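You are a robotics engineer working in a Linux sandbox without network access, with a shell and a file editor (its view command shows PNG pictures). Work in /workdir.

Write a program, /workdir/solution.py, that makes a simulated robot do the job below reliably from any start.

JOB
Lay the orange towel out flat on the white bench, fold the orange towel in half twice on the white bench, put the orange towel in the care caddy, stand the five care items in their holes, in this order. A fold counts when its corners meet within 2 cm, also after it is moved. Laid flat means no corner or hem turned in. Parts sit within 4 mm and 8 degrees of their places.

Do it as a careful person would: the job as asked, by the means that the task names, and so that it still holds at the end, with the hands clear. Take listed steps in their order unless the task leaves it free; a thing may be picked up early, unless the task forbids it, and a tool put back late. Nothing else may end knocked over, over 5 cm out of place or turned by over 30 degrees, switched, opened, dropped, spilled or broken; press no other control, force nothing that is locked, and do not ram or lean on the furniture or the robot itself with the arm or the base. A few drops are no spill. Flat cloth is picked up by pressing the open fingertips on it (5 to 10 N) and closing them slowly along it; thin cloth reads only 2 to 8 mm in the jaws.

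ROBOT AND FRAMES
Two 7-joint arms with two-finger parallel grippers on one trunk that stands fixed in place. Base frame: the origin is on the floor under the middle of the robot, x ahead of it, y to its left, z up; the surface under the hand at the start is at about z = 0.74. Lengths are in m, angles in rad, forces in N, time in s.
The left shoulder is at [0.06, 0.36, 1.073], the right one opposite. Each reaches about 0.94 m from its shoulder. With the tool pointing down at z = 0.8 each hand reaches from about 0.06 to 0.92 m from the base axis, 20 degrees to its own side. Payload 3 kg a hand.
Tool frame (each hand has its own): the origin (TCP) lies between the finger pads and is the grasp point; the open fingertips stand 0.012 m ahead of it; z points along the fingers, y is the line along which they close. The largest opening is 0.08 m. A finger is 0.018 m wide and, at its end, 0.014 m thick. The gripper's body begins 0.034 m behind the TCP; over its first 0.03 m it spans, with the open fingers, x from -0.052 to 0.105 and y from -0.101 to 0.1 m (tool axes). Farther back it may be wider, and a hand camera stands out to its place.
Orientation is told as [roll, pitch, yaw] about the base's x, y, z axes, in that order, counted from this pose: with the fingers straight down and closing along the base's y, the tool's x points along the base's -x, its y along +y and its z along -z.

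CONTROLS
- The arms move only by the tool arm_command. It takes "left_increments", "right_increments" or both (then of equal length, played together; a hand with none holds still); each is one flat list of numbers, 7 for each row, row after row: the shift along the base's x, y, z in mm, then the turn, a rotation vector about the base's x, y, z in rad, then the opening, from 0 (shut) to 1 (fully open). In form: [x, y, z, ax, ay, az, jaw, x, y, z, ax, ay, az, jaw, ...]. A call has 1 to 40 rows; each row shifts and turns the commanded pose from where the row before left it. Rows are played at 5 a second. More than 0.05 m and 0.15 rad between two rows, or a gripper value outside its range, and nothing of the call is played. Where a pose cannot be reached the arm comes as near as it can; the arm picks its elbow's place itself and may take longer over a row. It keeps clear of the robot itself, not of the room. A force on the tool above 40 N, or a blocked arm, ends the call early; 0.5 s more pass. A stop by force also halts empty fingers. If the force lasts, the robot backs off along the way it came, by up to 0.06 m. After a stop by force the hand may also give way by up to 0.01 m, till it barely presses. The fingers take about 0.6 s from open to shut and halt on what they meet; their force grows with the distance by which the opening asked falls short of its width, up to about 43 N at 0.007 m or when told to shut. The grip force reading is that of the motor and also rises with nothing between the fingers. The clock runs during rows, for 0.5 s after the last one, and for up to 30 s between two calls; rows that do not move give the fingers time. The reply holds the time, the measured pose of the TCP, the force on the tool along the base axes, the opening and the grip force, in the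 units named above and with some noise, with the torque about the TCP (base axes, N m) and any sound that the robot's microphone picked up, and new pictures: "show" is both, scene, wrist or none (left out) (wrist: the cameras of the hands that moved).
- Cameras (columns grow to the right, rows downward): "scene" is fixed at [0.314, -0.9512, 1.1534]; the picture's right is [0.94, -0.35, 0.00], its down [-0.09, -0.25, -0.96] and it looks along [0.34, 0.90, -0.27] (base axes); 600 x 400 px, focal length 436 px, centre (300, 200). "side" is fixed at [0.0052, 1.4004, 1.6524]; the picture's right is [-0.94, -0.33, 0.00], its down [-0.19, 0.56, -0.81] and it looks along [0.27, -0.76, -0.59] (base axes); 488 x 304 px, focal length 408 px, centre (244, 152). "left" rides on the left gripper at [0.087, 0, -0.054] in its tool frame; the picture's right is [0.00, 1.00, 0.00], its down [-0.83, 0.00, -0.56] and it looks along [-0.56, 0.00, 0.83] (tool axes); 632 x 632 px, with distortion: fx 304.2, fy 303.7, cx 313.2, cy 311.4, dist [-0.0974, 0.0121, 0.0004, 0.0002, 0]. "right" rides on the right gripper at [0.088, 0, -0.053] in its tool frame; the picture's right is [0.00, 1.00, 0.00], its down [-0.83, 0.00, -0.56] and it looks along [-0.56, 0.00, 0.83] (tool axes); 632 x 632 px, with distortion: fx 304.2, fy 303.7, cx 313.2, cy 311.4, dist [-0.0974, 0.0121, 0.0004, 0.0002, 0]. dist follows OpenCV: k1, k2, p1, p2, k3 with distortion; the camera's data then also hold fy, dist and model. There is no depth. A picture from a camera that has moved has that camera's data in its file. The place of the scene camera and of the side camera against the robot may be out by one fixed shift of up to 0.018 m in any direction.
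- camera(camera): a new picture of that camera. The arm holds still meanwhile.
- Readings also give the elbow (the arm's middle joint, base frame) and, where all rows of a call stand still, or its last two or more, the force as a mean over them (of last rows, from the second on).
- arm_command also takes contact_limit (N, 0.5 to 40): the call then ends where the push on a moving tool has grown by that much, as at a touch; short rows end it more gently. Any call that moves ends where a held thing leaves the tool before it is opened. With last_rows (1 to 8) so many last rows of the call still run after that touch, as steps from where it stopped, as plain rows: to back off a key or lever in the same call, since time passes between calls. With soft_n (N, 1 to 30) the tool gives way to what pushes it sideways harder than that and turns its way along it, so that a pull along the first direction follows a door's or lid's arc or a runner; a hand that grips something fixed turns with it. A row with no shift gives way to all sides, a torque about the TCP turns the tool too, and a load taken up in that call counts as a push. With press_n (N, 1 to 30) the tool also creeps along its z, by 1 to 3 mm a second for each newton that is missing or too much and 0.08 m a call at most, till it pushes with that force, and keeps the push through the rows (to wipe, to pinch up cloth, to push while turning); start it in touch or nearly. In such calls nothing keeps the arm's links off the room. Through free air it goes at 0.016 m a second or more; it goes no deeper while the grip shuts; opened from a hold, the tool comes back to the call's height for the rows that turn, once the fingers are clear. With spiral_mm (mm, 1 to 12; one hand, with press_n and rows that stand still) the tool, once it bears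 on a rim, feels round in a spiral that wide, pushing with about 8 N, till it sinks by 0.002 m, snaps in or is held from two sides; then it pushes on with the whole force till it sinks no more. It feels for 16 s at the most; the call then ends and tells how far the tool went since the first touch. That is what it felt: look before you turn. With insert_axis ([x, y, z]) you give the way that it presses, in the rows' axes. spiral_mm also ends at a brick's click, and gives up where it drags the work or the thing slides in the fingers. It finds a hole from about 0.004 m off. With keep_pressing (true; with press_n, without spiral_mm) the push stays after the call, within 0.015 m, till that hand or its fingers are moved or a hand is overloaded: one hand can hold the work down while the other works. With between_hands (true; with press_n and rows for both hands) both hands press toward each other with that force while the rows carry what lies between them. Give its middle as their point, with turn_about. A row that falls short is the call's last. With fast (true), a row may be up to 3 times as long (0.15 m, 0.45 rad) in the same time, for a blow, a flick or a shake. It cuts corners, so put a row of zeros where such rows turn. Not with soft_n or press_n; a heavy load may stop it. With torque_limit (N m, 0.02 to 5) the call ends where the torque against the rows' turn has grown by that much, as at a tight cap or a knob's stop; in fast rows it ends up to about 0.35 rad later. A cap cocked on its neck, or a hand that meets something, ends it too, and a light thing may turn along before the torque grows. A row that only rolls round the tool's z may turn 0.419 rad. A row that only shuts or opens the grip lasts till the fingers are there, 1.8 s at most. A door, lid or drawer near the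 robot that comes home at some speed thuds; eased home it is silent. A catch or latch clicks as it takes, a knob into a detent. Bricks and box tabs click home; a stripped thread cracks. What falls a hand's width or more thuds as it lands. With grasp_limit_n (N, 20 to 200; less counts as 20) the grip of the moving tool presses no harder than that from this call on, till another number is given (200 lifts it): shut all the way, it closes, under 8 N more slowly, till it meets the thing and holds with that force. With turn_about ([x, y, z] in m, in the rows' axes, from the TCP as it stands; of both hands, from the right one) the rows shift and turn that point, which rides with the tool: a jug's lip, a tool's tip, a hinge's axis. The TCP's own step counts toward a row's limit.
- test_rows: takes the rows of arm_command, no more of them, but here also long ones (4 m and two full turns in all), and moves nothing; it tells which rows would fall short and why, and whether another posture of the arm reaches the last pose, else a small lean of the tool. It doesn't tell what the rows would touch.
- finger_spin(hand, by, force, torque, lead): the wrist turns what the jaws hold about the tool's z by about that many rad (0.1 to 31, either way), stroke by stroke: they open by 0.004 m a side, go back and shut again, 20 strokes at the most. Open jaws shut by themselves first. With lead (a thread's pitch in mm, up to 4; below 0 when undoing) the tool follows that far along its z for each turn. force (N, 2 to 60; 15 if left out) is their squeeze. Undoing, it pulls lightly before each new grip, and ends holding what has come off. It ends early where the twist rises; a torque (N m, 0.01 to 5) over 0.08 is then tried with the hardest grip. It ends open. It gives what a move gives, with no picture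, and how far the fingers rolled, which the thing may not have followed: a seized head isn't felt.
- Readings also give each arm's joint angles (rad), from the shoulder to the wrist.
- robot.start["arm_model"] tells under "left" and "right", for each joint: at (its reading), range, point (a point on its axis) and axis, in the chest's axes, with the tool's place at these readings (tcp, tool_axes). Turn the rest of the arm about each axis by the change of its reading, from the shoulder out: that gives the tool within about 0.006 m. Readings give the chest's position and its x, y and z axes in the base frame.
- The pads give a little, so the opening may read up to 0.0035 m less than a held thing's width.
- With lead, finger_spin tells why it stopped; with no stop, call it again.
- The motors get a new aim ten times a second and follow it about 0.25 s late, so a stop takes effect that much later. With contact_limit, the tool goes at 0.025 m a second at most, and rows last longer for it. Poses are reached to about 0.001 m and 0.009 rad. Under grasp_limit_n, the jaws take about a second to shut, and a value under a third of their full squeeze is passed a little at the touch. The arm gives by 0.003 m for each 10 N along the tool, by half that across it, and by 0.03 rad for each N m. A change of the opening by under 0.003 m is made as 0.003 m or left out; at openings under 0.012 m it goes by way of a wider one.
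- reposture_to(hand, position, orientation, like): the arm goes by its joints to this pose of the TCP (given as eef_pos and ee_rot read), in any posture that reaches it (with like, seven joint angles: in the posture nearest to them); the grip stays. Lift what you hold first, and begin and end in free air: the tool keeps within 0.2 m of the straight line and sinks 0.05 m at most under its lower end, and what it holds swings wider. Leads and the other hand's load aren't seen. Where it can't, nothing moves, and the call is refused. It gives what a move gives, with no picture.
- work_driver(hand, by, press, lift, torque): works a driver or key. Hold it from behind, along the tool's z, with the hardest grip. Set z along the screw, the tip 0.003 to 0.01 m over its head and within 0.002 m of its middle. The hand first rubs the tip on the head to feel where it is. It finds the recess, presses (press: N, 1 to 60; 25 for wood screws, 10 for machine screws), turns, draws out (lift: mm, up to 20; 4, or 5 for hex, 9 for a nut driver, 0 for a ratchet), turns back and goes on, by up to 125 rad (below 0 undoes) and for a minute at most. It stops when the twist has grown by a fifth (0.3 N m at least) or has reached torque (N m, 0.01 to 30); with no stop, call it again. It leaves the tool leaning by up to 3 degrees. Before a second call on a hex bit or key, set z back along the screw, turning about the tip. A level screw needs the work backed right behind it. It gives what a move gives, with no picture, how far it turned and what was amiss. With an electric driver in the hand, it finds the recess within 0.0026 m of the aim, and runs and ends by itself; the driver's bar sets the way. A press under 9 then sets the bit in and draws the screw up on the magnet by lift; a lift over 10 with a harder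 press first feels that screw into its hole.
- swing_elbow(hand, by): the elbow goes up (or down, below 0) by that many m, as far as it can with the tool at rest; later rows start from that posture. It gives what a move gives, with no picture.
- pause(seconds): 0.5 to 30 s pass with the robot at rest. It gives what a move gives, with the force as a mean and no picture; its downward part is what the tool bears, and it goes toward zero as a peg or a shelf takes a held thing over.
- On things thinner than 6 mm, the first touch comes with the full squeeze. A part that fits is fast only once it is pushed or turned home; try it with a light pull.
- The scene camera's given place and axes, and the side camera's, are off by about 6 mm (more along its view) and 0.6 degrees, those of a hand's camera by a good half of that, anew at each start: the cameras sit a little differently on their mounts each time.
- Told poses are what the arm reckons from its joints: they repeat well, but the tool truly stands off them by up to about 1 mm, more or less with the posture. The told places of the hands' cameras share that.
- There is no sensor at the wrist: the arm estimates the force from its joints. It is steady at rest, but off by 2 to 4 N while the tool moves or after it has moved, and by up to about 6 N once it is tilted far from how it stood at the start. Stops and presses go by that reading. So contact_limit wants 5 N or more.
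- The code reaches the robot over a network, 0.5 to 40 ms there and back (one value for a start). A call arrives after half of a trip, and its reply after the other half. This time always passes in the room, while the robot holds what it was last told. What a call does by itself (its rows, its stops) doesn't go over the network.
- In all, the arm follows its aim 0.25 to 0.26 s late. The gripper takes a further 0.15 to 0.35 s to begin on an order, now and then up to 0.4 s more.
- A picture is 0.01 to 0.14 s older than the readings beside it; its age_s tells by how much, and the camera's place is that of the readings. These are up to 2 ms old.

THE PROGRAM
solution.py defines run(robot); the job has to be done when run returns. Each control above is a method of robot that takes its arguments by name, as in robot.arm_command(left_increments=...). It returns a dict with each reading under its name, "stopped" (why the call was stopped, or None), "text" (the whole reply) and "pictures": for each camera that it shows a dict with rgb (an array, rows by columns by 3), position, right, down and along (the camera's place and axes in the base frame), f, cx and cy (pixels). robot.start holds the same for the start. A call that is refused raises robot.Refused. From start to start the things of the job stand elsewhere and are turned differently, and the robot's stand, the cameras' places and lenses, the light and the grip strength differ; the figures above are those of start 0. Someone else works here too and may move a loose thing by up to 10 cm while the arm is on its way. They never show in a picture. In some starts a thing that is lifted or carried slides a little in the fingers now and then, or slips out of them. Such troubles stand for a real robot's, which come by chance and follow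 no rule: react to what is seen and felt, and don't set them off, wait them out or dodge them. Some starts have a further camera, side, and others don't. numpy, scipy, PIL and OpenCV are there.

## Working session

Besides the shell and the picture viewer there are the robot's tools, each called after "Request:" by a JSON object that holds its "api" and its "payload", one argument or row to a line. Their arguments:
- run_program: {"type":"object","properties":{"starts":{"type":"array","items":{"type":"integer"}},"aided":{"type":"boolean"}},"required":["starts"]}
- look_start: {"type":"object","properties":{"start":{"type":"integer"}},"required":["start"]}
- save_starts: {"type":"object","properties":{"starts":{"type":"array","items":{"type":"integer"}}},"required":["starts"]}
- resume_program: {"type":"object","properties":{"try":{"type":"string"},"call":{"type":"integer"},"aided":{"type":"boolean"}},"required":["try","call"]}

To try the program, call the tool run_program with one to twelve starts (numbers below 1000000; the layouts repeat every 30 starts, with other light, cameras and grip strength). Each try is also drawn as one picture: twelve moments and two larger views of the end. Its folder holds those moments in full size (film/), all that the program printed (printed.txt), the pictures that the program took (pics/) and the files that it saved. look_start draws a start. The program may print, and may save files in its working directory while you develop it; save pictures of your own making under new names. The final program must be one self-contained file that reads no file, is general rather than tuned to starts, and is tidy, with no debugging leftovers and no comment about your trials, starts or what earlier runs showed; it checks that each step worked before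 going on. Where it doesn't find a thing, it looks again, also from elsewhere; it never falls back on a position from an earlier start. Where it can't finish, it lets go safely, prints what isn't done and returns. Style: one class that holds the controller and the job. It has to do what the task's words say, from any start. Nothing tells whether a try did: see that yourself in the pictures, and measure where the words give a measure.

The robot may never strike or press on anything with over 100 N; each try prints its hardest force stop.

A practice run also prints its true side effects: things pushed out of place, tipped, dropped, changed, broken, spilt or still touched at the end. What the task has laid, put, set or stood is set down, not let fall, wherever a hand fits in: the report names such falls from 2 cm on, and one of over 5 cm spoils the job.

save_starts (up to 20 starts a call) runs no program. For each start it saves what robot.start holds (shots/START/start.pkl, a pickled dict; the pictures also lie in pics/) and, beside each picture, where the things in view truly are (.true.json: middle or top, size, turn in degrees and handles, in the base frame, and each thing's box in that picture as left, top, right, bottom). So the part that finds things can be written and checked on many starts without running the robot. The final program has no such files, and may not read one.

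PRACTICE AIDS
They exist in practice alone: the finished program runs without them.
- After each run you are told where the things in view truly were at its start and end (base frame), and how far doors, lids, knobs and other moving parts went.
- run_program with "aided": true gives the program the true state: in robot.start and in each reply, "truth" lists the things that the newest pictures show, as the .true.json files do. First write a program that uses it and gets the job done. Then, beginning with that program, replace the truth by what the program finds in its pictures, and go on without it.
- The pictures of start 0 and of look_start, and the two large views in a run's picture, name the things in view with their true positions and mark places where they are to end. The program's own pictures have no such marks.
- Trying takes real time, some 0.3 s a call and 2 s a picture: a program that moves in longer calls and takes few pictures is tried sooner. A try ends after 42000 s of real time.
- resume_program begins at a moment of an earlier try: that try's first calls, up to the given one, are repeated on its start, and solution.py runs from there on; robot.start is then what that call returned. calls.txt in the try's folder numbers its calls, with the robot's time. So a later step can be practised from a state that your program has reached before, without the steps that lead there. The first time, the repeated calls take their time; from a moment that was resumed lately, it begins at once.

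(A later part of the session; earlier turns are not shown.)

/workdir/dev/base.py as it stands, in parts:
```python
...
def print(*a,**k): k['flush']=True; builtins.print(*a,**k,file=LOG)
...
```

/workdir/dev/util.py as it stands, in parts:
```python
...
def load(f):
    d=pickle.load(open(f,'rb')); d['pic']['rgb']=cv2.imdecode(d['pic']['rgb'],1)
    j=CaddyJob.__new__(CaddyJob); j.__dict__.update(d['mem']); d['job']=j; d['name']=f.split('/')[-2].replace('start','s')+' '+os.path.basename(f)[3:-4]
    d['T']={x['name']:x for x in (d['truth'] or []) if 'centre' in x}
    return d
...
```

View /workdir/v/a.png

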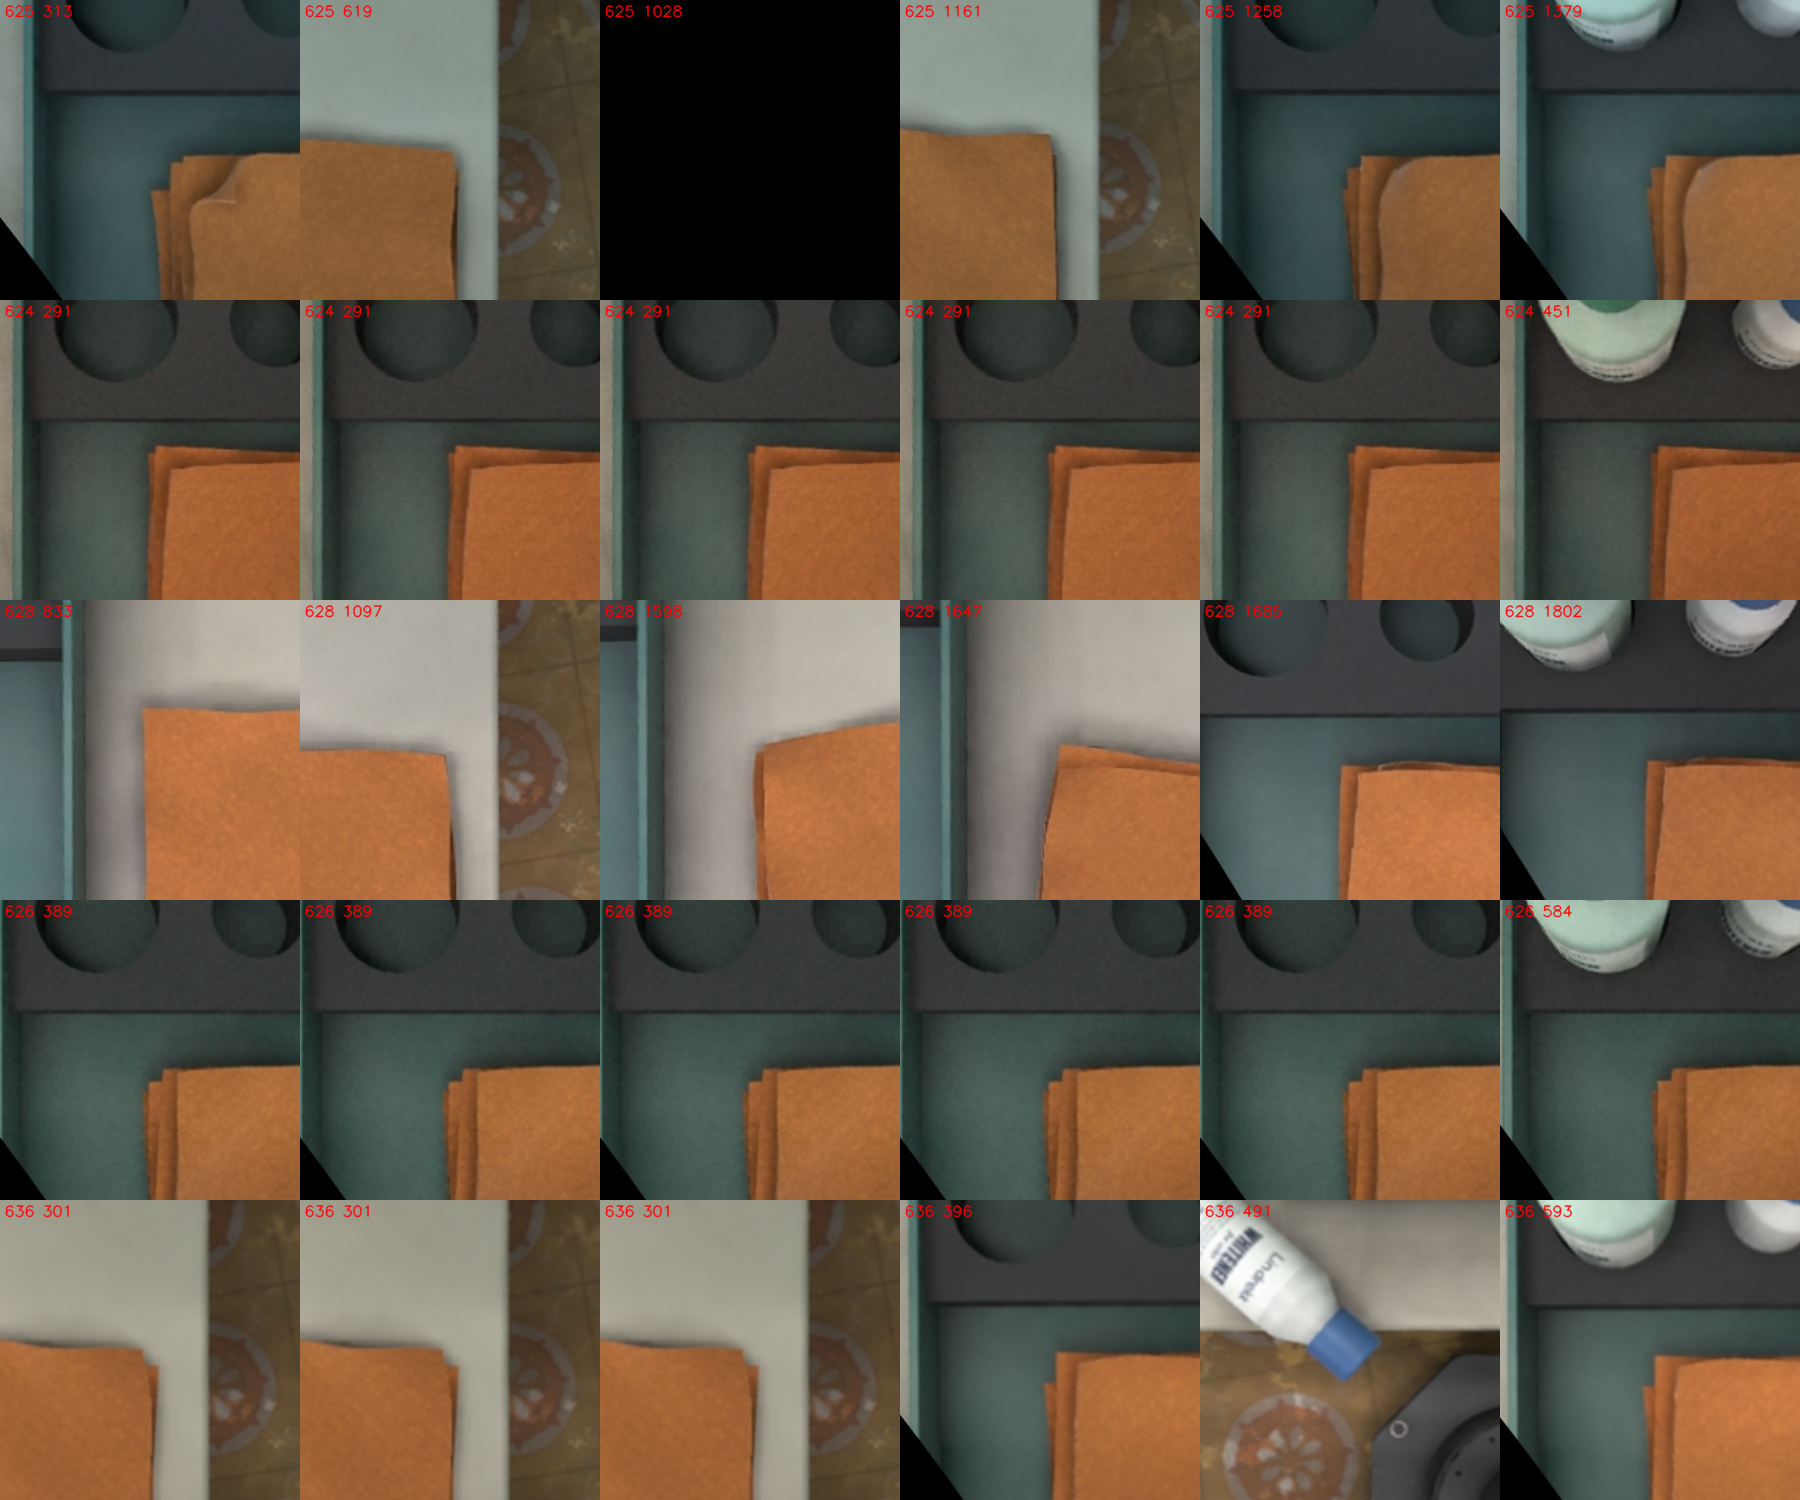

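```bash
cd /workdir/dev; ls ../runs/082_start625 ; cat t49.py | head -30 | cut -c1-150; grep -n "PIC\|^< fold_\|^< stow\|^> stow\|^> fold_across" ../runs/078_start570/log.txt 2>/dev/null | tail -60 | cut -c1-170 | head -40; ls ../runs | cut -c1-3 | uniq -c | tail -14 | tr '\n' ' '
```

```text
calls.txt
film
film.png
pics
printed.txt
solution.py
import numpy as np
from itertools import combinations
C={600:[[0.516, 0.231, 0.745], [0.52, 0.229, 0.749], [0.525, 0.225, 0.749], [0.518, 0.224, 0.761]],
601:[[0.508, 0.13, 0.745], [0.512, 0.13, 0.746], [0.52, 0.125, 0.753], [0.519, 0.119, 0.753]],
602:[[0.574, 0.023, 0.745], [0.58, 0.022, 0.746], [0.581, 0.024, 0.747], [0.58, 0.02, 0.752]],
603:[[0.523, 0.066, 0.757], [0.525, 0.066, 0.756], [0.525, 0.071, 0.753], [0.519, 0.072, 0.745]],
604:[[0.514, 0.233, 0.746], [0.519, 0.231, 0.746], [0.525, 0.231, 0.749], [0.522, 0.223, 0.753]],
605:[[0.513, 0.128, 0.745], [0.517, 0.13, 0.746], [0.522, 0.129, 0.749], [0.522, 0.126, 0.752]],
606:[[0.519, 0.217, 0.753], [0.513, 0.218, 0.75], [0.523, 0.216, 0.758], [0.524, 0.213, 0.756]],
607:[[0.521, 0.115, 0.748], [0.519, 0.113, 0.745], [0.525, 0.119, 0.75], [0.525, 0.116, 0.749]],
608:[[0.575, 0.174, 0.749], [0.569, 0.172, 0.751], [0.569, 0.176, 0.745], [0.572, 0.179, 0.746]],
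609:[[0.516, 0.127, 0.745], [0.524, 0.122, 0.745], [0.53, 0.121, 0.747], [0.526, 0.118, 0.758]],
610:[[0.569, 0.028, 0.745], [0.572, 0.026, 0.745], [0.578, 0.022, 0.75], [0.573, 0.019, 0.754]],
611:[[0.518, 0.229, 0.745], [0.522, 0.227, 0.747], [0.526, 0.229, 0.749], [0.524, 0.228, 0.754]]}
for s,c in C.items():
    c=np.array(c); print(s,'%.1f'%(1000*max(np.linalg.norm(a-b) for a,b in combinations(c,2))),'level %.1f'%(1000*max(np.linalg.norm((a-b)[:2]) for a,
     12 069       1 070       1 071      12 072       1 073       1 074       1 075       1 076      12 077       1 078      12 079      12 080       6 081      12 082 
```

```bash
cd /workdir/dev; for r in 060 062 064 066 068 069 072 077; do f=$(ls -d ../runs/${r}_* | head -1); echo $r $(ls -d ../runs/${r}_* | wc -l) $(grep -h "flap = \|left - 0.00.* perp\|return (along" $f/solution.py | tr -s ' ' | cut -c1-75); done; f=$(ls -d ../runs/077_* | head -1); grep  "PIC\|^< fold_\|^< stow\|^> stow\|^> fold_across\|^CHECK\|layers_meet" $f/log.txt | cut -c1-150 | awk '/fold_lengthwise/{f=1} f' | head -36
```

```text
060 1 flap = (start[:2] - right) @ way + 0.017 start = self.here("right"); flap = (start[:2] - right) @ way + 0.017
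062 12 flap = (start[:2] - right) @ way + 0.019
064 12 return (along + 0.002) base.py build.sh crop.py e1.py e10.py e11.py e12.py e13.py e14.py e15.py e16.py e17.py e18.py e19.py e2.py e20.py e21.py e22.py e23.py e24.py e25.py e26.py e27.py e28.py e3.py e30.py e31.py e32.py e33.py e34.py e35.py e36.py e37.py e38.py e39.py e4.py e40.py e41.py e42.py e5.py e50.py e6.py e7.py e8.py e9.py fin.py final_v1.txt final_v2.txt final_v3.txt flow.sh hooks.py job.py kin.py last.sh lg.py lr.sh mem.py mont.py old_p1_v1.txt old_p2_v1.txt old_p2_v2.txt old_p2_v3.txt old_p2_v4.txt old_p2_v5.txt old_p2_v6.txt old_p2_v7.txt old_p3_v1.txt old_p3_v2.txt old_p3_v3.txt old_p3_v4.txt old_p3_v5.txt old_p5_v1.txt old_p5_v2.txt old_p5_v3.txt p0_head.py p1_motion.py p2_towel.py p3_fold.py p5_items.py p9_tail.py pin.py rel.py rl.sh seq.py show.py spk.py sub.py t1.py t10.py t11.py t12.py t13.py t14.py t15.py t16.py t17.py t18.py t19.py t2.py t20.py t21.py t22.py t23.py t24.py t25.py t26.py t27.py t28.py t29.py t3.py t30.py t31.py t32.py t33.py t34.py t36.py t37.py t38.py t39.py t4.py t40.py t41.py t42.py t43.py t44.py t45.py t46.py t47.py t48.py t49.py t5.py t50.py t51.py t52.py t53.py t54.py t55.py t6.py t7.py t8.py t9.py util.py vis.py watch.txt hem + (across + FROM_CORNER) base.py build.sh crop.py e1.py e10.py e11.py e12.py e13.py e14.py e15.py e16.py e17.py e18.py e19.py e2.py e20.py e21.py e22.py e23.py e24.py e25.py e26.py e27.py e28.py e3.py e30.py e31.py e32.py e33.py e34.py e35.py e36.py e37.py e38.py e39.py e4.py e40.py e41.py e42.py e5.py e50.py e6.py e7.py e8.py e9.py fin.py final_v1.txt final_v2.txt final_v3.txt flow.sh hooks.py job.py kin.py last.sh lg.py lr.sh mem.py mont.py old_p1_v1.txt old_p2_v1.txt old_p2_v2.txt old_p2_v3.txt old_p2_v4.txt old_p2_v5.txt old_p2_v6.txt old_p2_v7.txt old_p3_v1.txt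 old_p3_v2.txt old_p3_v3.txt old_p3_v4.txt old_p3_v5.txt old_p5_v1.txt old_p5_v2.txt old_p5_v3.txt p0_head.py p1_motion.py p2_towel.py p3_fold.py p5_items.py p9_tail.py pin.py rel.py rl.sh seq.py show.py spk.py sub.py t1.py t10.py t11.py t12.py t13.py t14.py t15.py t16.py t17.py t18.py t19.py t2.py t20.py t21.py t22.py t23.py t24.py t25.py t26.py t27.py t28.py t29.py t3.py t30.py t31.py t32.py t33.py t34.py t36.py t37.py t38.py t39.py t4.py t40.py t41.py t42.py t43.py t44.py t45.py t46.py t47.py t48.py t49.py t5.py t50.py t51.py t52.py t53.py t54.py t55.py t6.py t7.py t8.py t9.py util.py vis.py watch.txt inside, inside, No flap = (start[:2] - right) @ way + 0.015
066 1 return (along + 0.002) base.py build.sh crop.py e1.py e10.py e11.py e12.py e13.py e14.py e15.py e16.py e17.py e18.py e19.py e2.py e20.py e21.py e22.py e23.py e24.py e25.py e26.py e27.py e28.py e3.py e30.py e31.py e32.py e33.py e34.py e35.py e36.py e37.py e38.py e39.py e4.py e40.py e41.py e42.py e5.py e50.py e6.py e7.py e8.py e9.py fin.py final_v1.txt final_v2.txt final_v3.txt flow.sh hooks.py job.py kin.py last.sh lg.py lr.sh mem.py mont.py old_p1_v1.txt old_p2_v1.txt old_p2_v2.txt old_p2_v3.txt old_p2_v4.txt old_p2_v5.txt old_p2_v6.txt old_p2_v7.txt old_p3_v1.txt old_p3_v2.txt old_p3_v3.txt old_p3_v4.txt old_p3_v5.txt old_p5_v1.txt old_p5_v2.txt old_p5_v3.txt p0_head.py p1_motion.py p2_towel.py p3_fold.py p5_items.py p9_tail.py pin.py rel.py rl.sh seq.py show.py spk.py sub.py t1.py t10.py t11.py t12.py t13.py t14.py t15.py t16.py t17.py t18.py t19.py t2.py t20.py t21.py t22.py t23.py t24.py t25.py t26.py t27.py t28.py t29.py t3.py t30.py t31.py t32.py t33.py t34.py t36.py t37.py t38.py t39.py t4.py t40.py t41.py t42.py t43.py t44.py t45.py t46.py t47.py t48.py t49.py t5.py t50.py t51.py t52.py t53.py t54.py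 t55.py t6.py t7.py t8.py t9.py util.py vis.py watch.txt hem + (across + FROM_CORNER) base.py build.sh crop.py e1.py e10.py e11.py e12.py e13.py e14.py e15.py e16.py e17.py e18.py e19.py e2.py e20.py e21.py e22.py e23.py e24.py e25.py e26.py e27.py e28.py e3.py e30.py e31.py e32.py e33.py e34.py e35.py e36.py e37.py e38.py e39.py e4.py e40.py e41.py e42.py e5.py e50.py e6.py e7.py e8.py e9.py fin.py final_v1.txt final_v2.txt final_v3.txt flow.sh hooks.py job.py kin.py last.sh lg.py lr.sh mem.py mont.py old_p1_v1.txt old_p2_v1.txt old_p2_v2.txt old_p2_v3.txt old_p2_v4.txt old_p2_v5.txt old_p2_v6.txt old_p2_v7.txt old_p3_v1.txt old_p3_v2.txt old_p3_v3.txt old_p3_v4.txt old_p3_v5.txt old_p5_v1.txt old_p5_v2.txt old_p5_v3.txt p0_head.py p1_motion.py p2_towel.py p3_fold.py p5_items.py p9_tail.py pin.py rel.py rl.sh seq.py show.py spk.py sub.py t1.py t10.py t11.py t12.py t13.py t14.py t15.py t16.py t17.py t18.py t19.py t2.py t20.py t21.py t22.py t23.py t24.py t25.py t26.py t27.py t28.py t29.py t3.py t30.py t31.py t32.py t33.py t34.py t36.py t37.py t38.py t39.py t4.py t40.py t41.py t42.py t43.py t44.py t45.py t46.py t47.py t48.py t49.py t5.py t50.py t51.py t52.py t53.py t54.py t55.py t6.py t7.py t8.py t9.py util.py vis.py watch.txt inside, inside, No flap = (start[:2] - right) @ way + 0.0165
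068 1 return (along + 0.002) base.py build.sh crop.py e1.py e10.py e11.py e12.py e13.py e14.py e15.py e16.py e17.py e18.py e19.py e2.py e20.py e21.py e22.py e23.py e24.py e25.py e26.py e27.py e28.py e3.py e30.py e31.py e32.py e33.py e34.py e35.py e36.py e37.py e38.py e39.py e4.py e40.py e41.py e42.py e5.py e50.py e6.py e7.py e8.py e9.py fin.py final_v1.txt final_v2.txt final_v3.txt flow.sh hooks.py job.py kin.py last.sh lg.py lr.sh mem.py mont.py old_p1_v1.txt old_p2_v1.txt old_p2_v2.txt old_p2_v3.txt old_p2_v4.txt old_p2_v5.txt old_p2_v6.txt old_p2_v7.txt old_p3_v1.txt old_p3_v2.txt old_p3_v3.txt old_p3_v4.txt old_p3_v5.txt old_p5_v1.txt old_p5_v2.txt old_p5_v3.txt p0_head.py p1_motion.py p2_towel.py p3_fold.py p5_items.py p9_tail.py pin.py rel.py rl.sh seq.py show.py spk.py sub.py t1.py t10.py t11.py t12.py t13.py t14.py t15.py t16.py t17.py t18.py t19.py t2.py t20.py t21.py t22.py t23.py t24.py t25.py t26.py t27.py t28.py t29.py t3.py t30.py t31.py t32.py t33.py t34.py t36.py t37.py t38.py t39.py t4.py t40.py t41.py t42.py t43.py t44.py t45.py t46.py t47.py t48.py t49.py t5.py t50.py t51.py t52.py t53.py t54.py t55.py t6.py t7.py t8.py t9.py util.py vis.py watch.txt hem + (across + FROM_CORNER) base.py build.sh crop.py e1.py e10.py e11.py e12.py e13.py e14.py e15.py e16.py e17.py e18.py e19.py e2.py e20.py e21.py e22.py e23.py e24.py e25.py e26.py e27.py e28.py e3.py e30.py e31.py e32.py e33.py e34.py e35.py e36.py e37.py e38.py e39.py e4.py e40.py e41.py e42.py e5.py e50.py e6.py e7.py e8.py e9.py fin.py final_v1.txt final_v2.txt final_v3.txt flow.sh hooks.py job.py kin.py last.sh lg.py lr.sh mem.py mont.py old_p1_v1.txt old_p2_v1.txt old_p2_v2.txt old_p2_v3.txt old_p2_v4.txt old_p2_v5.txt old_p2_v6.txt old_p2_v7.txt old_p3_v1.txt old_p3_v2.txt old_p3_v3.txt old_p3_v4.txt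 old_p3_v5.txt old_p5_v1.txt old_p5_v2.txt old_p5_v3.txt p0_head.py p1_motion.py p2_towel.py p3_fold.py p5_items.py p9_tail.py pin.py rel.py rl.sh seq.py show.py spk.py sub.py t1.py t10.py t11.py t12.py t13.py t14.py t15.py t16.py t17.py t18.py t19.py t2.py t20.py t21.py t22.py t23.py t24.py t25.py t26.py t27.py t28.py t29.py t3.py t30.py t31.py t32.py t33.py t34.py t36.py t37.py t38.py t39.py t4.py t40.py t41.py t42.py t43.py t44.py t45.py t46.py t47.py t48.py t49.py t5.py t50.py t51.py t52.py t53.py t54.py t55.py t6.py t7.py t8.py t9.py util.py vis.py watch.txt inside, inside, No flap = (start[:2] - right) @ way + 0.0165
069 12 return (along + 0.002) base.py build.sh crop.py e1.py e10.py e11.py e12.py e13.py e14.py e15.py e16.py e17.py e18.py e19.py e2.py e20.py e21.py e22.py e23.py e24.py e25.py e26.py e27.py e28.py e3.py e30.py e31.py e32.py e33.py e34.py e35.py e36.py e37.py e38.py e39.py e4.py e40.py e41.py e42.py e5.py e50.py e6.py e7.py e8.py e9.py fin.py final_v1.txt final_v2.txt final_v3.txt flow.sh hooks.py job.py kin.py last.sh lg.py lr.sh mem.py mont.py old_p1_v1.txt old_p2_v1.txt old_p2_v2.txt old_p2_v3.txt old_p2_v4.txt old_p2_v5.txt old_p2_v6.txt old_p2_v7.txt old_p3_v1.txt old_p3_v2.txt old_p3_v3.txt old_p3_v4.txt old_p3_v5.txt old_p5_v1.txt old_p5_v2.txt old_p5_v3.txt p0_head.py p1_motion.py p2_towel.py p3_fold.py p5_items.py p9_tail.py pin.py rel.py rl.sh seq.py show.py spk.py sub.py t1.py t10.py t11.py t12.py t13.py t14.py t15.py t16.py t17.py t18.py t19.py t2.py t20.py t21.py t22.py t23.py t24.py t25.py t26.py t27.py t28.py t29.py t3.py t30.py t31.py t32.py t33.py t34.py t36.py t37.py t38.py t39.py t4.py t40.py t41.py t42.py t43.py t44.py t45.py t46.py t47.py t48.py t49.py t5.py t50.py t51.py t52.py t53.py t54.py t55.py t6.py t7.py t8.py t9.py util.py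 vis.py watch.txt hem + (across + FROM_CORNER) base.py build.sh crop.py e1.py e10.py e11.py e12.py e13.py e14.py e15.py e16.py e17.py e18.py e19.py e2.py e20.py e21.py e22.py e23.py e24.py e25.py e26.py e27.py e28.py e3.py e30.py e31.py e32.py e33.py e34.py e35.py e36.py e37.py e38.py e39.py e4.py e40.py e41.py e42.py e5.py e50.py e6.py e7.py e8.py e9.py fin.py final_v1.txt final_v2.txt final_v3.txt flow.sh hooks.py job.py kin.py last.sh lg.py lr.sh mem.py mont.py old_p1_v1.txt old_p2_v1.txt old_p2_v2.txt old_p2_v3.txt old_p2_v4.txt old_p2_v5.txt old_p2_v6.txt old_p2_v7.txt old_p3_v1.txt old_p3_v2.txt old_p3_v3.txt old_p3_v4.txt old_p3_v5.txt old_p5_v1.txt old_p5_v2.txt old_p5_v3.txt p0_head.py p1_motion.py p2_towel.py p3_fold.py p5_items.py p9_tail.py pin.py rel.py rl.sh seq.py show.py spk.py sub.py t1.py t10.py t11.py t12.py t13.py t14.py t15.py t16.py t17.py t18.py t19.py t2.py t20.py t21.py t22.py t23.py t24.py t25.py t26.py t27.py t28.py t29.py t3.py t30.py t31.py t32.py t33.py t34.py t36.py t37.py t38.py t39.py t4.py t40.py t41.py t42.py t43.py t44.py t45.py t46.py t47.py t48.py t49.py t5.py t50.py t51.py t52.py t53.py t54.py t55.py t6.py t7.py t8.py t9.py util.py vis.py watch.txt inside, inside, No flap = (start[:2] - right) @ way + 0.0165
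072 12 return (along + 0.002) base.py build.sh crop.py e1.py e10.py e11.py e12.py e13.py e14.py e15.py e16.py e17.py e18.py e19.py e2.py e20.py e21.py e22.py e23.py e24.py e25.py e26.py e27.py e28.py e3.py e30.py e31.py e32.py e33.py e34.py e35.py e36.py e37.py e38.py e39.py e4.py e40.py e41.py e42.py e5.py e50.py e6.py e7.py e8.py e9.py fin.py final_v1.txt final_v2.txt final_v3.txt flow.sh hooks.py job.py kin.py last.sh lg.py lr.sh mem.py mont.py old_p1_v1.txt old_p2_v1.txt old_p2_v2.txt old_p2_v3.txt old_p2_v4.txt old_p2_v5.txt old_p2_v6.txt old_p2_v7.txt old_p3_v1.txt old_p3_v2.txt old_p3_v3.txt old_p3_v4.txt old_p3_v5.txt old_p5_v1.txt old_p5_v2.txt old_p5_v3.txt p0_head.py p1_motion.py p2_towel.py p3_fold.py p5_items.py p9_tail.py pin.py rel.py rl.sh seq.py show.py spk.py sub.py t1.py t10.py t11.py t12.py t13.py t14.py t15.py t16.py t17.py t18.py t19.py t2.py t20.py t21.py t22.py t23.py t24.py t25.py t26.py t27.py t28.py t29.py t3.py t30.py t31.py t32.py t33.py t34.py t36.py t37.py t38.py t39.py t4.py t40.py t41.py t42.py t43.py t44.py t45.py t46.py t47.py t48.py t49.py t5.py t50.py t51.py t52.py t53.py t54.py t55.py t6.py t7.py t8.py t9.py util.py vis.py watch.txt hem + (across + FROM_CORNER) base.py build.sh crop.py e1.py e10.py e11.py e12.py e13.py e14.py e15.py e16.py e17.py e18.py e19.py e2.py e20.py e21.py e22.py e23.py e24.py e25.py e26.py e27.py e28.py e3.py e30.py e31.py e32.py e33.py e34.py e35.py e36.py e37.py e38.py e39.py e4.py e40.py e41.py e42.py e5.py e50.py e6.py e7.py e8.py e9.py fin.py final_v1.txt final_v2.txt final_v3.txt flow.sh hooks.py job.py kin.py last.sh lg.py lr.sh mem.py mont.py old_p1_v1.txt old_p2_v1.txt old_p2_v2.txt old_p2_v3.txt old_p2_v4.txt old_p2_v5.txt old_p2_v6.txt old_p2_v7.txt old_p3_v1.txt old_p3_v2.txt old_p3_v3.txt old_p3_v4.txt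 old_p3_v5.txt old_p5_v1.txt old_p5_v2.txt old_p5_v3.txt p0_head.py p1_motion.py p2_towel.py p3_fold.py p5_items.py p9_tail.py pin.py rel.py rl.sh seq.py show.py spk.py sub.py t1.py t10.py t11.py t12.py t13.py t14.py t15.py t16.py t17.py t18.py t19.py t2.py t20.py t21.py t22.py t23.py t24.py t25.py t26.py t27.py t28.py t29.py t3.py t30.py t31.py t32.py t33.py t34.py t36.py t37.py t38.py t39.py t4.py t40.py t41.py t42.py t43.py t44.py t45.py t46.py t47.py t48.py t49.py t5.py t50.py t51.py t52.py t53.py t54.py t55.py t6.py t7.py t8.py t9.py util.py vis.py watch.txt inside, inside, No flap = (start[:2] - right) @ way + 0.0165 left = self.end_now(self.snap("right"), left - 0.003 base.py build.sh crop.py e1.py e10.py e11.py e12.py e13.py e14.py e15.py e16.py e17.py e18.py e19.py e2.py e20.py e21.py e22.py e23.py e24.py e25.py e26.py e27.py e28.py e3.py e30.py e31.py e32.py e33.py e34.py e35.py e36.py e37.py e38.py e39.py e4.py e40.py e41.py e42.py e5.py e50.py e6.py e7.py e8.py e9.py fin.py final_v1.txt final_v2.txt final_v3.txt flow.sh hooks.py job.py kin.py last.sh lg.py lr.sh mem.py mont.py old_p1_v1.txt old_p2_v1.txt old_p2_v2.txt old_p2_v3.txt old_p2_v4.txt old_p2_v5.txt old_p2_v6.txt old_p2_v7.txt old_p3_v1.txt old_p3_v2.txt old_p3_v3.txt old_p3_v4.txt old_p3_v5.txt old_p5_v1.txt old_p5_v2.txt old_p5_v3.txt p0_head.py p1_motion.py p2_towel.py p3_fold.py p5_items.py p9_tail.py pin.py rel.py rl.sh seq.py show.py spk.py sub.py t1.py t10.py t11.py t12.py t13.py t14.py t15.py t16.py t17.py t18.py t19.py t2.py t20.py t21.py t22.py t23.py t24.py t25.py t26.py t27.py t28.py t29.py t3.py t30.py t31.py t32.py t33.py t34.py t36.py t37.py t38.py t39.py t4.py t40.py t41.py t42.py t43.py t44.py t45.py t46.py t47.py t48.py t49.py t5.py t50.py t51.py t52.py t53.py t54.py t55.py t6.py t7.py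 t8.py t9.py util.py vis.py watch.txt perp(way), way)
077 12 return (along + 0.002) base.py build.sh crop.py e1.py e10.py e11.py e12.py e13.py e14.py e15.py e16.py e17.py e18.py e19.py e2.py e20.py e21.py e22.py e23.py e24.py e25.py e26.py e27.py e28.py e3.py e30.py e31.py e32.py e33.py e34.py e35.py e36.py e37.py e38.py e39.py e4.py e40.py e41.py e42.py e5.py e50.py e6.py e7.py e8.py e9.py fin.py final_v1.txt final_v2.txt final_v3.txt flow.sh hooks.py job.py kin.py last.sh lg.py lr.sh mem.py mont.py old_p1_v1.txt old_p2_v1.txt old_p2_v2.txt old_p2_v3.txt old_p2_v4.txt old_p2_v5.txt old_p2_v6.txt old_p2_v7.txt old_p3_v1.txt old_p3_v2.txt old_p3_v3.txt old_p3_v4.txt old_p3_v5.txt old_p5_v1.txt old_p5_v2.txt old_p5_v3.txt p0_head.py p1_motion.py p2_towel.py p3_fold.py p5_items.py p9_tail.py pin.py rel.py rl.sh seq.py show.py spk.py sub.py t1.py t10.py t11.py t12.py t13.py t14.py t15.py t16.py t17.py t18.py t19.py t2.py t20.py t21.py t22.py t23.py t24.py t25.py t26.py t27.py t28.py t29.py t3.py t30.py t31.py t32.py t33.py t34.py t36.py t37.py t38.py t39.py t4.py t40.py t41.py t42.py t43.py t44.py t45.py t46.py t47.py t48.py t49.py t5.py t50.py t51.py t52.py t53.py t54.py t55.py t6.py t7.py t8.py t9.py util.py vis.py watch.txt hem + (across + FROM_CORNER) base.py build.sh crop.py e1.py e10.py e11.py e12.py e13.py e14.py e15.py e16.py e17.py e18.py e19.py e2.py e20.py e21.py e22.py e23.py e24.py e25.py e26.py e27.py e28.py e3.py e30.py e31.py e32.py e33.py e34.py e35.py e36.py e37.py e38.py e39.py e4.py e40.py e41.py e42.py e5.py e50.py e6.py e7.py e8.py e9.py fin.py final_v1.txt final_v2.txt final_v3.txt flow.sh hooks.py job.py kin.py last.sh lg.py lr.sh mem.py mont.py old_p1_v1.txt old_p2_v1.txt old_p2_v2.txt old_p2_v3.txt old_p2_v4.txt old_p2_v5.txt old_p2_v6.txt old_p2_v7.txt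 old_p3_v1.txt old_p3_v2.txt old_p3_v3.txt old_p3_v4.txt old_p3_v5.txt old_p5_v1.txt old_p5_v2.txt old_p5_v3.txt p0_head.py p1_motion.py p2_towel.py p3_fold.py p5_items.py p9_tail.py pin.py rel.py rl.sh seq.py show.py spk.py sub.py t1.py t10.py t11.py t12.py t13.py t14.py t15.py t16.py t17.py t18.py t19.py t2.py t20.py t21.py t22.py t23.py t24.py t25.py t26.py t27.py t28.py t29.py t3.py t30.py t31.py t32.py t33.py t34.py t36.py t37.py t38.py t39.py t4.py t40.py t41.py t42.py t43.py t44.py t45.py t46.py t47.py t48.py t49.py t5.py t50.py t51.py t52.py t53.py t54.py t55.py t6.py t7.py t8.py t9.py util.py vis.py watch.txt inside, inside, No flap = (start[:2] - right) @ way + 0.0165 left = self.end_now(self.snap("right"), left - 0.003 base.py build.sh crop.py e1.py e10.py e11.py e12.py e13.py e14.py e15.py e16.py e17.py e18.py e19.py e2.py e20.py e21.py e22.py e23.py e24.py e25.py e26.py e27.py e28.py e3.py e30.py e31.py e32.py e33.py e34.py e35.py e36.py e37.py e38.py e39.py e4.py e40.py e41.py e42.py e5.py e50.py e6.py e7.py e8.py e9.py fin.py final_v1.txt final_v2.txt final_v3.txt flow.sh hooks.py job.py kin.py last.sh lg.py lr.sh mem.py mont.py old_p1_v1.txt old_p2_v1.txt old_p2_v2.txt old_p2_v3.txt old_p2_v4.txt old_p2_v5.txt old_p2_v6.txt old_p2_v7.txt old_p3_v1.txt old_p3_v2.txt old_p3_v3.txt old_p3_v4.txt old_p3_v5.txt old_p5_v1.txt old_p5_v2.txt old_p5_v3.txt p0_head.py p1_motion.py p2_towel.py p3_fold.py p5_items.py p9_tail.py pin.py rel.py rl.sh seq.py show.py spk.py sub.py t1.py t10.py t11.py t12.py t13.py t14.py t15.py t16.py t17.py t18.py t19.py t2.py t20.py t21.py t22.py t23.py t24.py t25.py t26.py t27.py t28.py t29.py t3.py t30.py t31.py t32.py t33.py t34.py t36.py t37.py t38.py t39.py t4.py t40.py t41.py t42.py t43.py t44.py t45.py t46.py t47.py t48.py t49.py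 t5.py t50.py t51.py t52.py t53.py t54.py t55.py t6.py t7.py t8.py t9.py util.py vis.py watch.txt perp(way), way)
< fold_lengthwise True t=352 #160 real=1141
   PIC 28 #164 right inspect ([[0.555, -0.443, 0.741], [0.562, -0.439, 0.744], [0.561, -0.044, 0.75], [0.555, -0.051, 0.748]], 0.5)
   PIC 29 #166 right inspect ([[0.555, -0.443, 0.741], [0.562, -0.439, 0.744], [0.561, -0.044, 0.75], [0.555, -0.051, 0.748]], 0.5)
CHECK 1 worst 9 s0
> layers_meet tip[ 0.56  -0.439] a92 f0.3 l0.392/0.137 2 
   PIC 30 #174 right layers_meet ([[0.555, -0.443, 0.741], [0.562, -0.439, 0.744], [0.561, -0.044, 0.75], [0.555, -0.051, 0.748]], 0.5)
< layers_meet True t=380 #174 real=1185
> layers_meet tip[ 0.562 -0.039] a89 f0.2 l0.149/0.392 2 
   PIC 31 #181 right layers_meet ([[0.555, -0.443, 0.741], [0.562, -0.439, 0.744], [0.561, -0.044, 0.744], [0.556, -0.05, 0.743]], 0.5)
< layers_meet True t=394 #181 real=1214
> fold_across <(1091, 2)> 
   PIC 32 #183 right slide_to_edge ([[0.555, -0.443, 0.741], [0.562, -0.439, 0.744], [0.561, -0.044, 0.744], [0.556, -0.05, 0.743]], 0.5)
   PIC 33 #191 right slide_to_edge ([[0.555, -0.482, 0.73], [0.561, -0.48, 0.738], [0.562, -0.084, 0.744], [0.557, -0.091, 0.743]], 0.49)
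   PIC 34 #193 right slide_to_edge ([[0.555, -0.482, 0.73], [0.561, -0.48, 0.738], [0.562, -0.084, 0.744], [0.557, -0.091, 0.743]], 0.49)
   PIC 35 #201 right fold_across ([[0.551, -0.306, 0.901], [0.56, -0.296, 0.894], [0.562, -0.085, 0.744], [0.557, -0.091, 0.743]], 0.31)
< fold_across True t=435 #205 real=1335
   PIC 36 #207 right inspect ([[0.559, -0.075, 0.747], [0.563, -0.074, 0.744], [0.562, -0.077, 0.742], [0.557, -0.083, 0.741]], 0.26)
   PIC 37 #209 right inspect ([[0.559, -0.075, 0.747], [0.563, -0.074, 0.744], [0.562, -0.077, 0.742], [0.557, -0.083, 0.741]], 0.26)
CHECK 2 worst 11 s0
> layers_meet tip[ 0.562 -0.074] a91 f0.1 l0.146/0.197 4 
   PIC 38 #216 right layers_meet ([[0.558, -0.075, 0.747], [0.563, -0.074, 0.744], [0.562, -0.077, 0.742], [0.557, -0.083, 0.741]], 0.26)
< layers_meet True t=454 #216 real=1368
> stow <(685, 2)> 
   PIC 39 #218 left look_for_caddy ([[0.558, -0.075, 0.747], [0.563, -0.074, 0.744], [0.562, -0.077, 0.742], [0.557, -0.083, 0.741]], 0.26)
   PIC 40 #222 right slide_to_edge ([[0.558, -0.075, 0.747], [0.563, -0.074, 0.744], [0.562, -0.077, 0.742], [0.557, -0.083, 0.741]], 0.26)
   PIC 41 #232 right slide_to_edge ([[0.566, -0.283, 0.747], [0.569, -0.282, 0.744], [0.568, -0.284, 0.742], [0.564, -0.29, 0.741]], 0.27)
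   PIC 42 #234 right slide_to_edge ([[0.566, -0.283, 0.747], [0.569, -0.282, 0.744], [0.568, -0.284, 0.742], [0.564, -0.29, 0.741]], 0.27)
< stow True t=514 #245 real=1580
   PIC 43 #248 right inspect ([[0.57, 0.181, 0.745], [0.576, 0.178, 0.747], [0.576, 0.174, 0.748], [0.572, 0.171, 0.752]], 0.26)
   PIC 44 #250 right inspect ([[0.57, 0.181, 0.745], [0.576, 0.178, 0.747], [0.576, 0.174, 0.748], [0.572, 0.171, 0.752]], 0.26)
CHECK 2 worst 12 s0
> layers_meet tip[0.577 0.181] a89 f0.4 l0.203/0.146 7 
   PIC 45 #252 right layers_meet ([[0.57, 0.181, 0.745], [0.576, 0.178, 0.747], [0.576, 0.174, 0.748], [0.572, 0.171, 0.752]], 0.26)
< layers_meet True t=526 #252 real=1590
```

```bash
cd /workdir/dev; cat > t56.py <<'E'
import glob,re,sys,ast,numpy as np
from itertools import combinations
np.set_printoptions(precision=1,suppress=True,linewidth=200)
rows=[]
for r in sys.argv[1:]:
  for f in sorted(glob.glob('/workdir/runs/%s_*/log.txt'%r)):
    last=f1=f2=None; want=False
    for l in open(f):
        m=re.search(r'PIC .*?\((\[\[.*\]\])',l)
        if m:
            last=np.array(ast.literal_eval(m.group(1)))*1000
            if want and f1 is not None:
                want=False; o=np.argsort(f1[:,1]); R=sorted(o[:2],key=lambda k:f1[k,2]-f2[k,2]+last[k,2]); Lf=sorted(o[2:],key=lambda k:-f1[k,2]-f2[k,2]+last[k,2]); k=R+Lf
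                rows.append((f[14:26],f2[k][:,[1,0,2]],last[k],f1[k]))
        if l.startswith('> fold_across'): f1=last
        if l.startswith('> stow'): f2=last
        if l.startswith('< stow True'): want=True
def worst(c): return max(np.linalg.norm(a-b) for a,b in combinations(c,2))
B=np.array([b-b[0] for _,b,a,_ in rows]); A=np.array([a-a[0] for _,b,a,_ in rows])
for (n,b,a,_),bb,aa in zip(rows,B,A): print(n,'pre u',bb[1:,0].round().astype(int),'v',bb[1:,1].round().astype(int),'%2.0f'%worst(b),'| post u',aa[1:,0].round().astype(int),'v',aa[1:,1].round().astype(int),'z',aa[1:,2].round().astype(int),'%2.0f'%worst(a))
print('median pre\n',np.median(B,0).T,'\npost\n',np.median(A,0).T)
np.savez('/workdir/dev/layers.npz',A=A,B=B)
E
python3 t56.py 069 072 077 | tr -s ' '
```

```text
069_start510 pre u [3 4 0] v [-5 9 -4] 17 | post u [-2 5 3] v [ 1 6 -4] z [ 0 12 16] 17
069_start511 pre u [3 5 4] v [ 3 -3 -9] 13 | post u [2 3 1] v [1 1 3] z [2 9 9] 10
069_start512 pre u [ 0 -4 -4] v [ 3 11 6] 12 | post u [3 5 2] v [-2 -1 -1] z [1 2 8] 8
069_start513 pre u [3 6 3] v [ 1 1 -2] 12 | post u [ 7 11 8] v [-3 -5 -6] z [ 3 4 11] 15
069_start516 pre u [-5 4 0] v [2 6 2] 16 | post u [ 2 11 7] v [-2 -4 -5] z [ 0 8 12] 15
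069_start520 pre u [ 1 2 -4] v [-1 1 -2] 17 | post u [ 3 7 -1] v [-2 0 -1] z [1 5 8] 9
069_start523 pre u [ 2 -1 2] v [ 4 4 -1] 10 | post u [2 1 0] v [ 4 6 10] z [ 1 7 11] 15
069_start526 pre u [ -2 -1 -18] v [ 9 13 -6] 25 | post u [ 2 10 -5] v [ 1 -2 -20] z [ 2 4 18] 27
069_start528 pre u [ 5 -2 5] v [-11 7 9] 21 | post u [10 11 12] v [-20 -8 -1] z [ 8 1 11] 24
069_start530 pre u [-3 -2 -6] v [ 8 11 9] 13 | post u [3 9 5] v [ 0 0 -2] z [ 3 4 12] 13
069_start531 pre u [ 7 10 4] v [17 13 20] 34 | post u [4 5 3] v [1 2 1] z [ 1 12 10] 13
072_start544 pre u [ 2 -9 5] v [ 7 -9 -1] 20 | post u [ 7 -1 7] v [ 0 -19 -3] z [2 3 7] 21
072_start545 pre u [3 4 2] v [ 7 -6 1] 15 | post u [3 2 4] v [5 4 2] z [2 7 7] 8
072_start547 pre u [ 1 0 -1] v [3 9 4] 12 | post u [6 9 8] v [-3 1 -4] z [5 7 8] 12
072_start548 pre u [ 5 -8 7] v [ 5 -15 -8] 24 | post u [ 7 2 10] v [ 0 -18 -3] z [2 0 9] 19
072_start551 pre u [-11 0 -4] v [-13 4 -1] 20 | post u [-7 8 2] v [-19 -5 -7] z [ 6 7 18] 21
072_start552 pre u [1 4 7] v [ 7 2 -1] 13 | post u [4 8 7] v [4 1 3] z [1 4 8] 11
072_start555 pre u [1 5 2] v [ 5 2 -3] 12 | post u [3 9 7] v [-1 -3 -9] z [5 4 8] 14
072_start557 pre u [ 3 -9 2] v [ 7 -10 -5] 21 | post u [ 5 -6 4] v [ 3 -13 1] z [2 2 6] 19
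072_start559 pre u [ 9 4 11] v [ 1 0 -5] 21 | post u [10 11 8] v [ -5 -10 -1] z [ 1 10 11] 18
072_start562 pre u [14 8 16] v [-1 0 -5] 21 | post u [10 9 13] v [ 0 -3 -2] z [1 3 9] 16
077_start563 pre u [ 1 -2 -8] v [ 5 4 -1] 11 | post u [6 6 2] v [ -3 -7 -10] z [2 3 7] 12
077_start564 pre u [ 0 0 -2] v [3 4 0] 10 | post u [6 9 7] v [-3 -3 -5] z [0 7 8] 12
077_start565 pre u [ 1 -3 -8] v [ 3 -1 -2] 10 | post u [ 4 8 -2] v [-1 -8 -8] z [3 3 5] 12
077_start566 pre u [4 3 0] v [ 3 0 -5] 9 | post u [ 8 10 6] v [-1 -5 -6] z [3 6 7] 13
077_start567 pre u [0 4 3] v [ 5 -1 -5] 14 | post u [3 8 8] v [ 0 -4 -5] z [1 7 9] 13
077_start568 pre u [ 5 4 -1] v [ -6 -7 -11] 12 | post u [ 7 13 5] v [ -8 -14 -15] z [ 6 4 13] 20
077_start569 pre u [3 0 3] v [ 9 3 -5] 19 | post u [5 7 5] v [-1 -9 -9] z [4 4 6] 12
077_start572 pre u [ 1 1 -20] v [ 5 -1 -24] 36 | post u [ 5 8 -10] v [ 0 -5 -24] z [ 2 3 17] 32
077_start574 pre u [2 4 4] v [7 5 0] 9 | post u [ 6 11 10] v [-2 -5 -6] z [0 1 7] 14
077_start576 pre u [3 4 7] v [6 8 1] 11 | post u [ 5 9 11] v [ 1 -1 -2] z [ 2 10 11] 16
077_start578 pre u [ -6 -4 -11] v [ 0 -17 -7] 21 | post u [-1 5 -4] v [ -4 -23 -9] z [4 6 9] 24
077_start579 pre u [2 2 0] v [-2 1 -6] 11 | post u [6 8 7] v [ -5 -6 -12] z [0 6 9] 17
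median pre
 [[ 0. 2. 2. 2.]
 [ 0. 3. 2. -2.]
 [ 0. -3. -8. -9.]] 
post
 [[ 0. 5. 8. 5.]
 [ 0. -1. -4. -4.]
 [ 0. 2. 4. 9.]]
```

```bash
cd /workdir/dev; python3 t56.py 072 077 >/dev/null; cat > t57.py <<'E'
import numpy as np, re, ast
from itertools import combinations
np.set_printoptions(precision=1,suppress=True,linewidth=200)
d=np.load('layers.npz'); A=list(d['A']); B=d['B']; F=[]
for f in ('t49.py','t54.py'):
    for m in re.findall(r'\d{3}:(\[\[.*?\]\])',open(f).read()):
        c=np.array(ast.literal_eval(m))*1000
        if c[:2,2].mean()>c[2:,2].mean(): c=c[::-1]
        F.append(c)
A=np.array(A+F); print(len(A),'pair offset post',np.median(A[:,2:].mean(1)-A[:,:2].mean(1),0),np.std(A[:,2:].mean(1)-A[:,:2].mean(1),0),'pre',np.median(B[:,2:].mean(1)-B[:,:2].mean(1),0))
W=lambda X,k=3: np.array([max(np.linalg.norm((a-b)[:k]) for a,b in combinations(c,2)) for c in X])
for du in (0,2,3,4):
  for dv in (0,-2,-3,-4):
    s=np.zeros((4,3)); s[:2,:2]=du,dv
    a,b=W(A+s),W(B+s); print(du,dv,'post mean %.1f >17: %d >20: %d'%(a.mean(),(a>17).sum(),(a>20).sum()),'| pre mean %.1f >17: %d >20: %d'%(b.mean(),(b>17).sum(),(b>20).sum()))
E
python3 t57.py
```

```text
46 pair offset post [ 5.  -5.2  5.5] [3.  4.  2.6] pre [-0.2 -3.  -6.5]
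0 0 post mean 15.5 >17: 16 >20: 6 | pre mean 16.1 >17: 9 >20: 8
0 -2 post mean 14.8 >17: 10 >20: 4 | pre mean 15.5 >17: 9 >20: 5
0 -3 post mean 14.5 >17: 9 >20: 4 | pre mean 15.3 >17: 9 >20: 5
0 -4 post mean 14.3 >17: 9 >20: 4 | pre mean 15.2 >17: 9 >20: 5
2 0 post mean 14.9 >17: 14 >20: 7 | pre mean 16.3 >17: 9 >20: 5
2 -2 post mean 14.0 >17: 9 >20: 4 | pre mean 15.7 >17: 9 >20: 5
2 -3 post mean 13.7 >17: 9 >20: 4 | pre mean 15.5 >17: 9 >20: 4
2 -4 post mean 13.5 >17: 8 >20: 4 | pre mean 15.4 >17: 9 >20: 3
3 0 post mean 14.7 >17: 13 >20: 6 | pre mean 16.5 >17: 9 >20: 5
3 -2 post mean 13.8 >17: 9 >20: 5 | pre mean 15.9 >17: 9 >20: 6
3 -3 post mean 13.5 >17: 9 >20: 4 | pre mean 15.7 >17: 9 >20: 4
3 -4 post mean 13.2 >17: 9 >20: 4 | pre mean 15.7 >17: 9 >20: 4
4 0 post mean 14.5 >17: 11 >20: 7 | pre mean 16.7 >17: 9 >20: 5
4 -2 post mean 13.6 >17: 9 >20: 6 | pre mean 16.2 >17: 9 >20: 6
4 -3 post mean 13.3 >17: 9 >20: 5 | pre mean 16.0 >17: 9 >20: 6
4 -4 post mean 13.0 >17: 9 >20: 3 | pre mean 16.0 >17: 8 >20: 4
```

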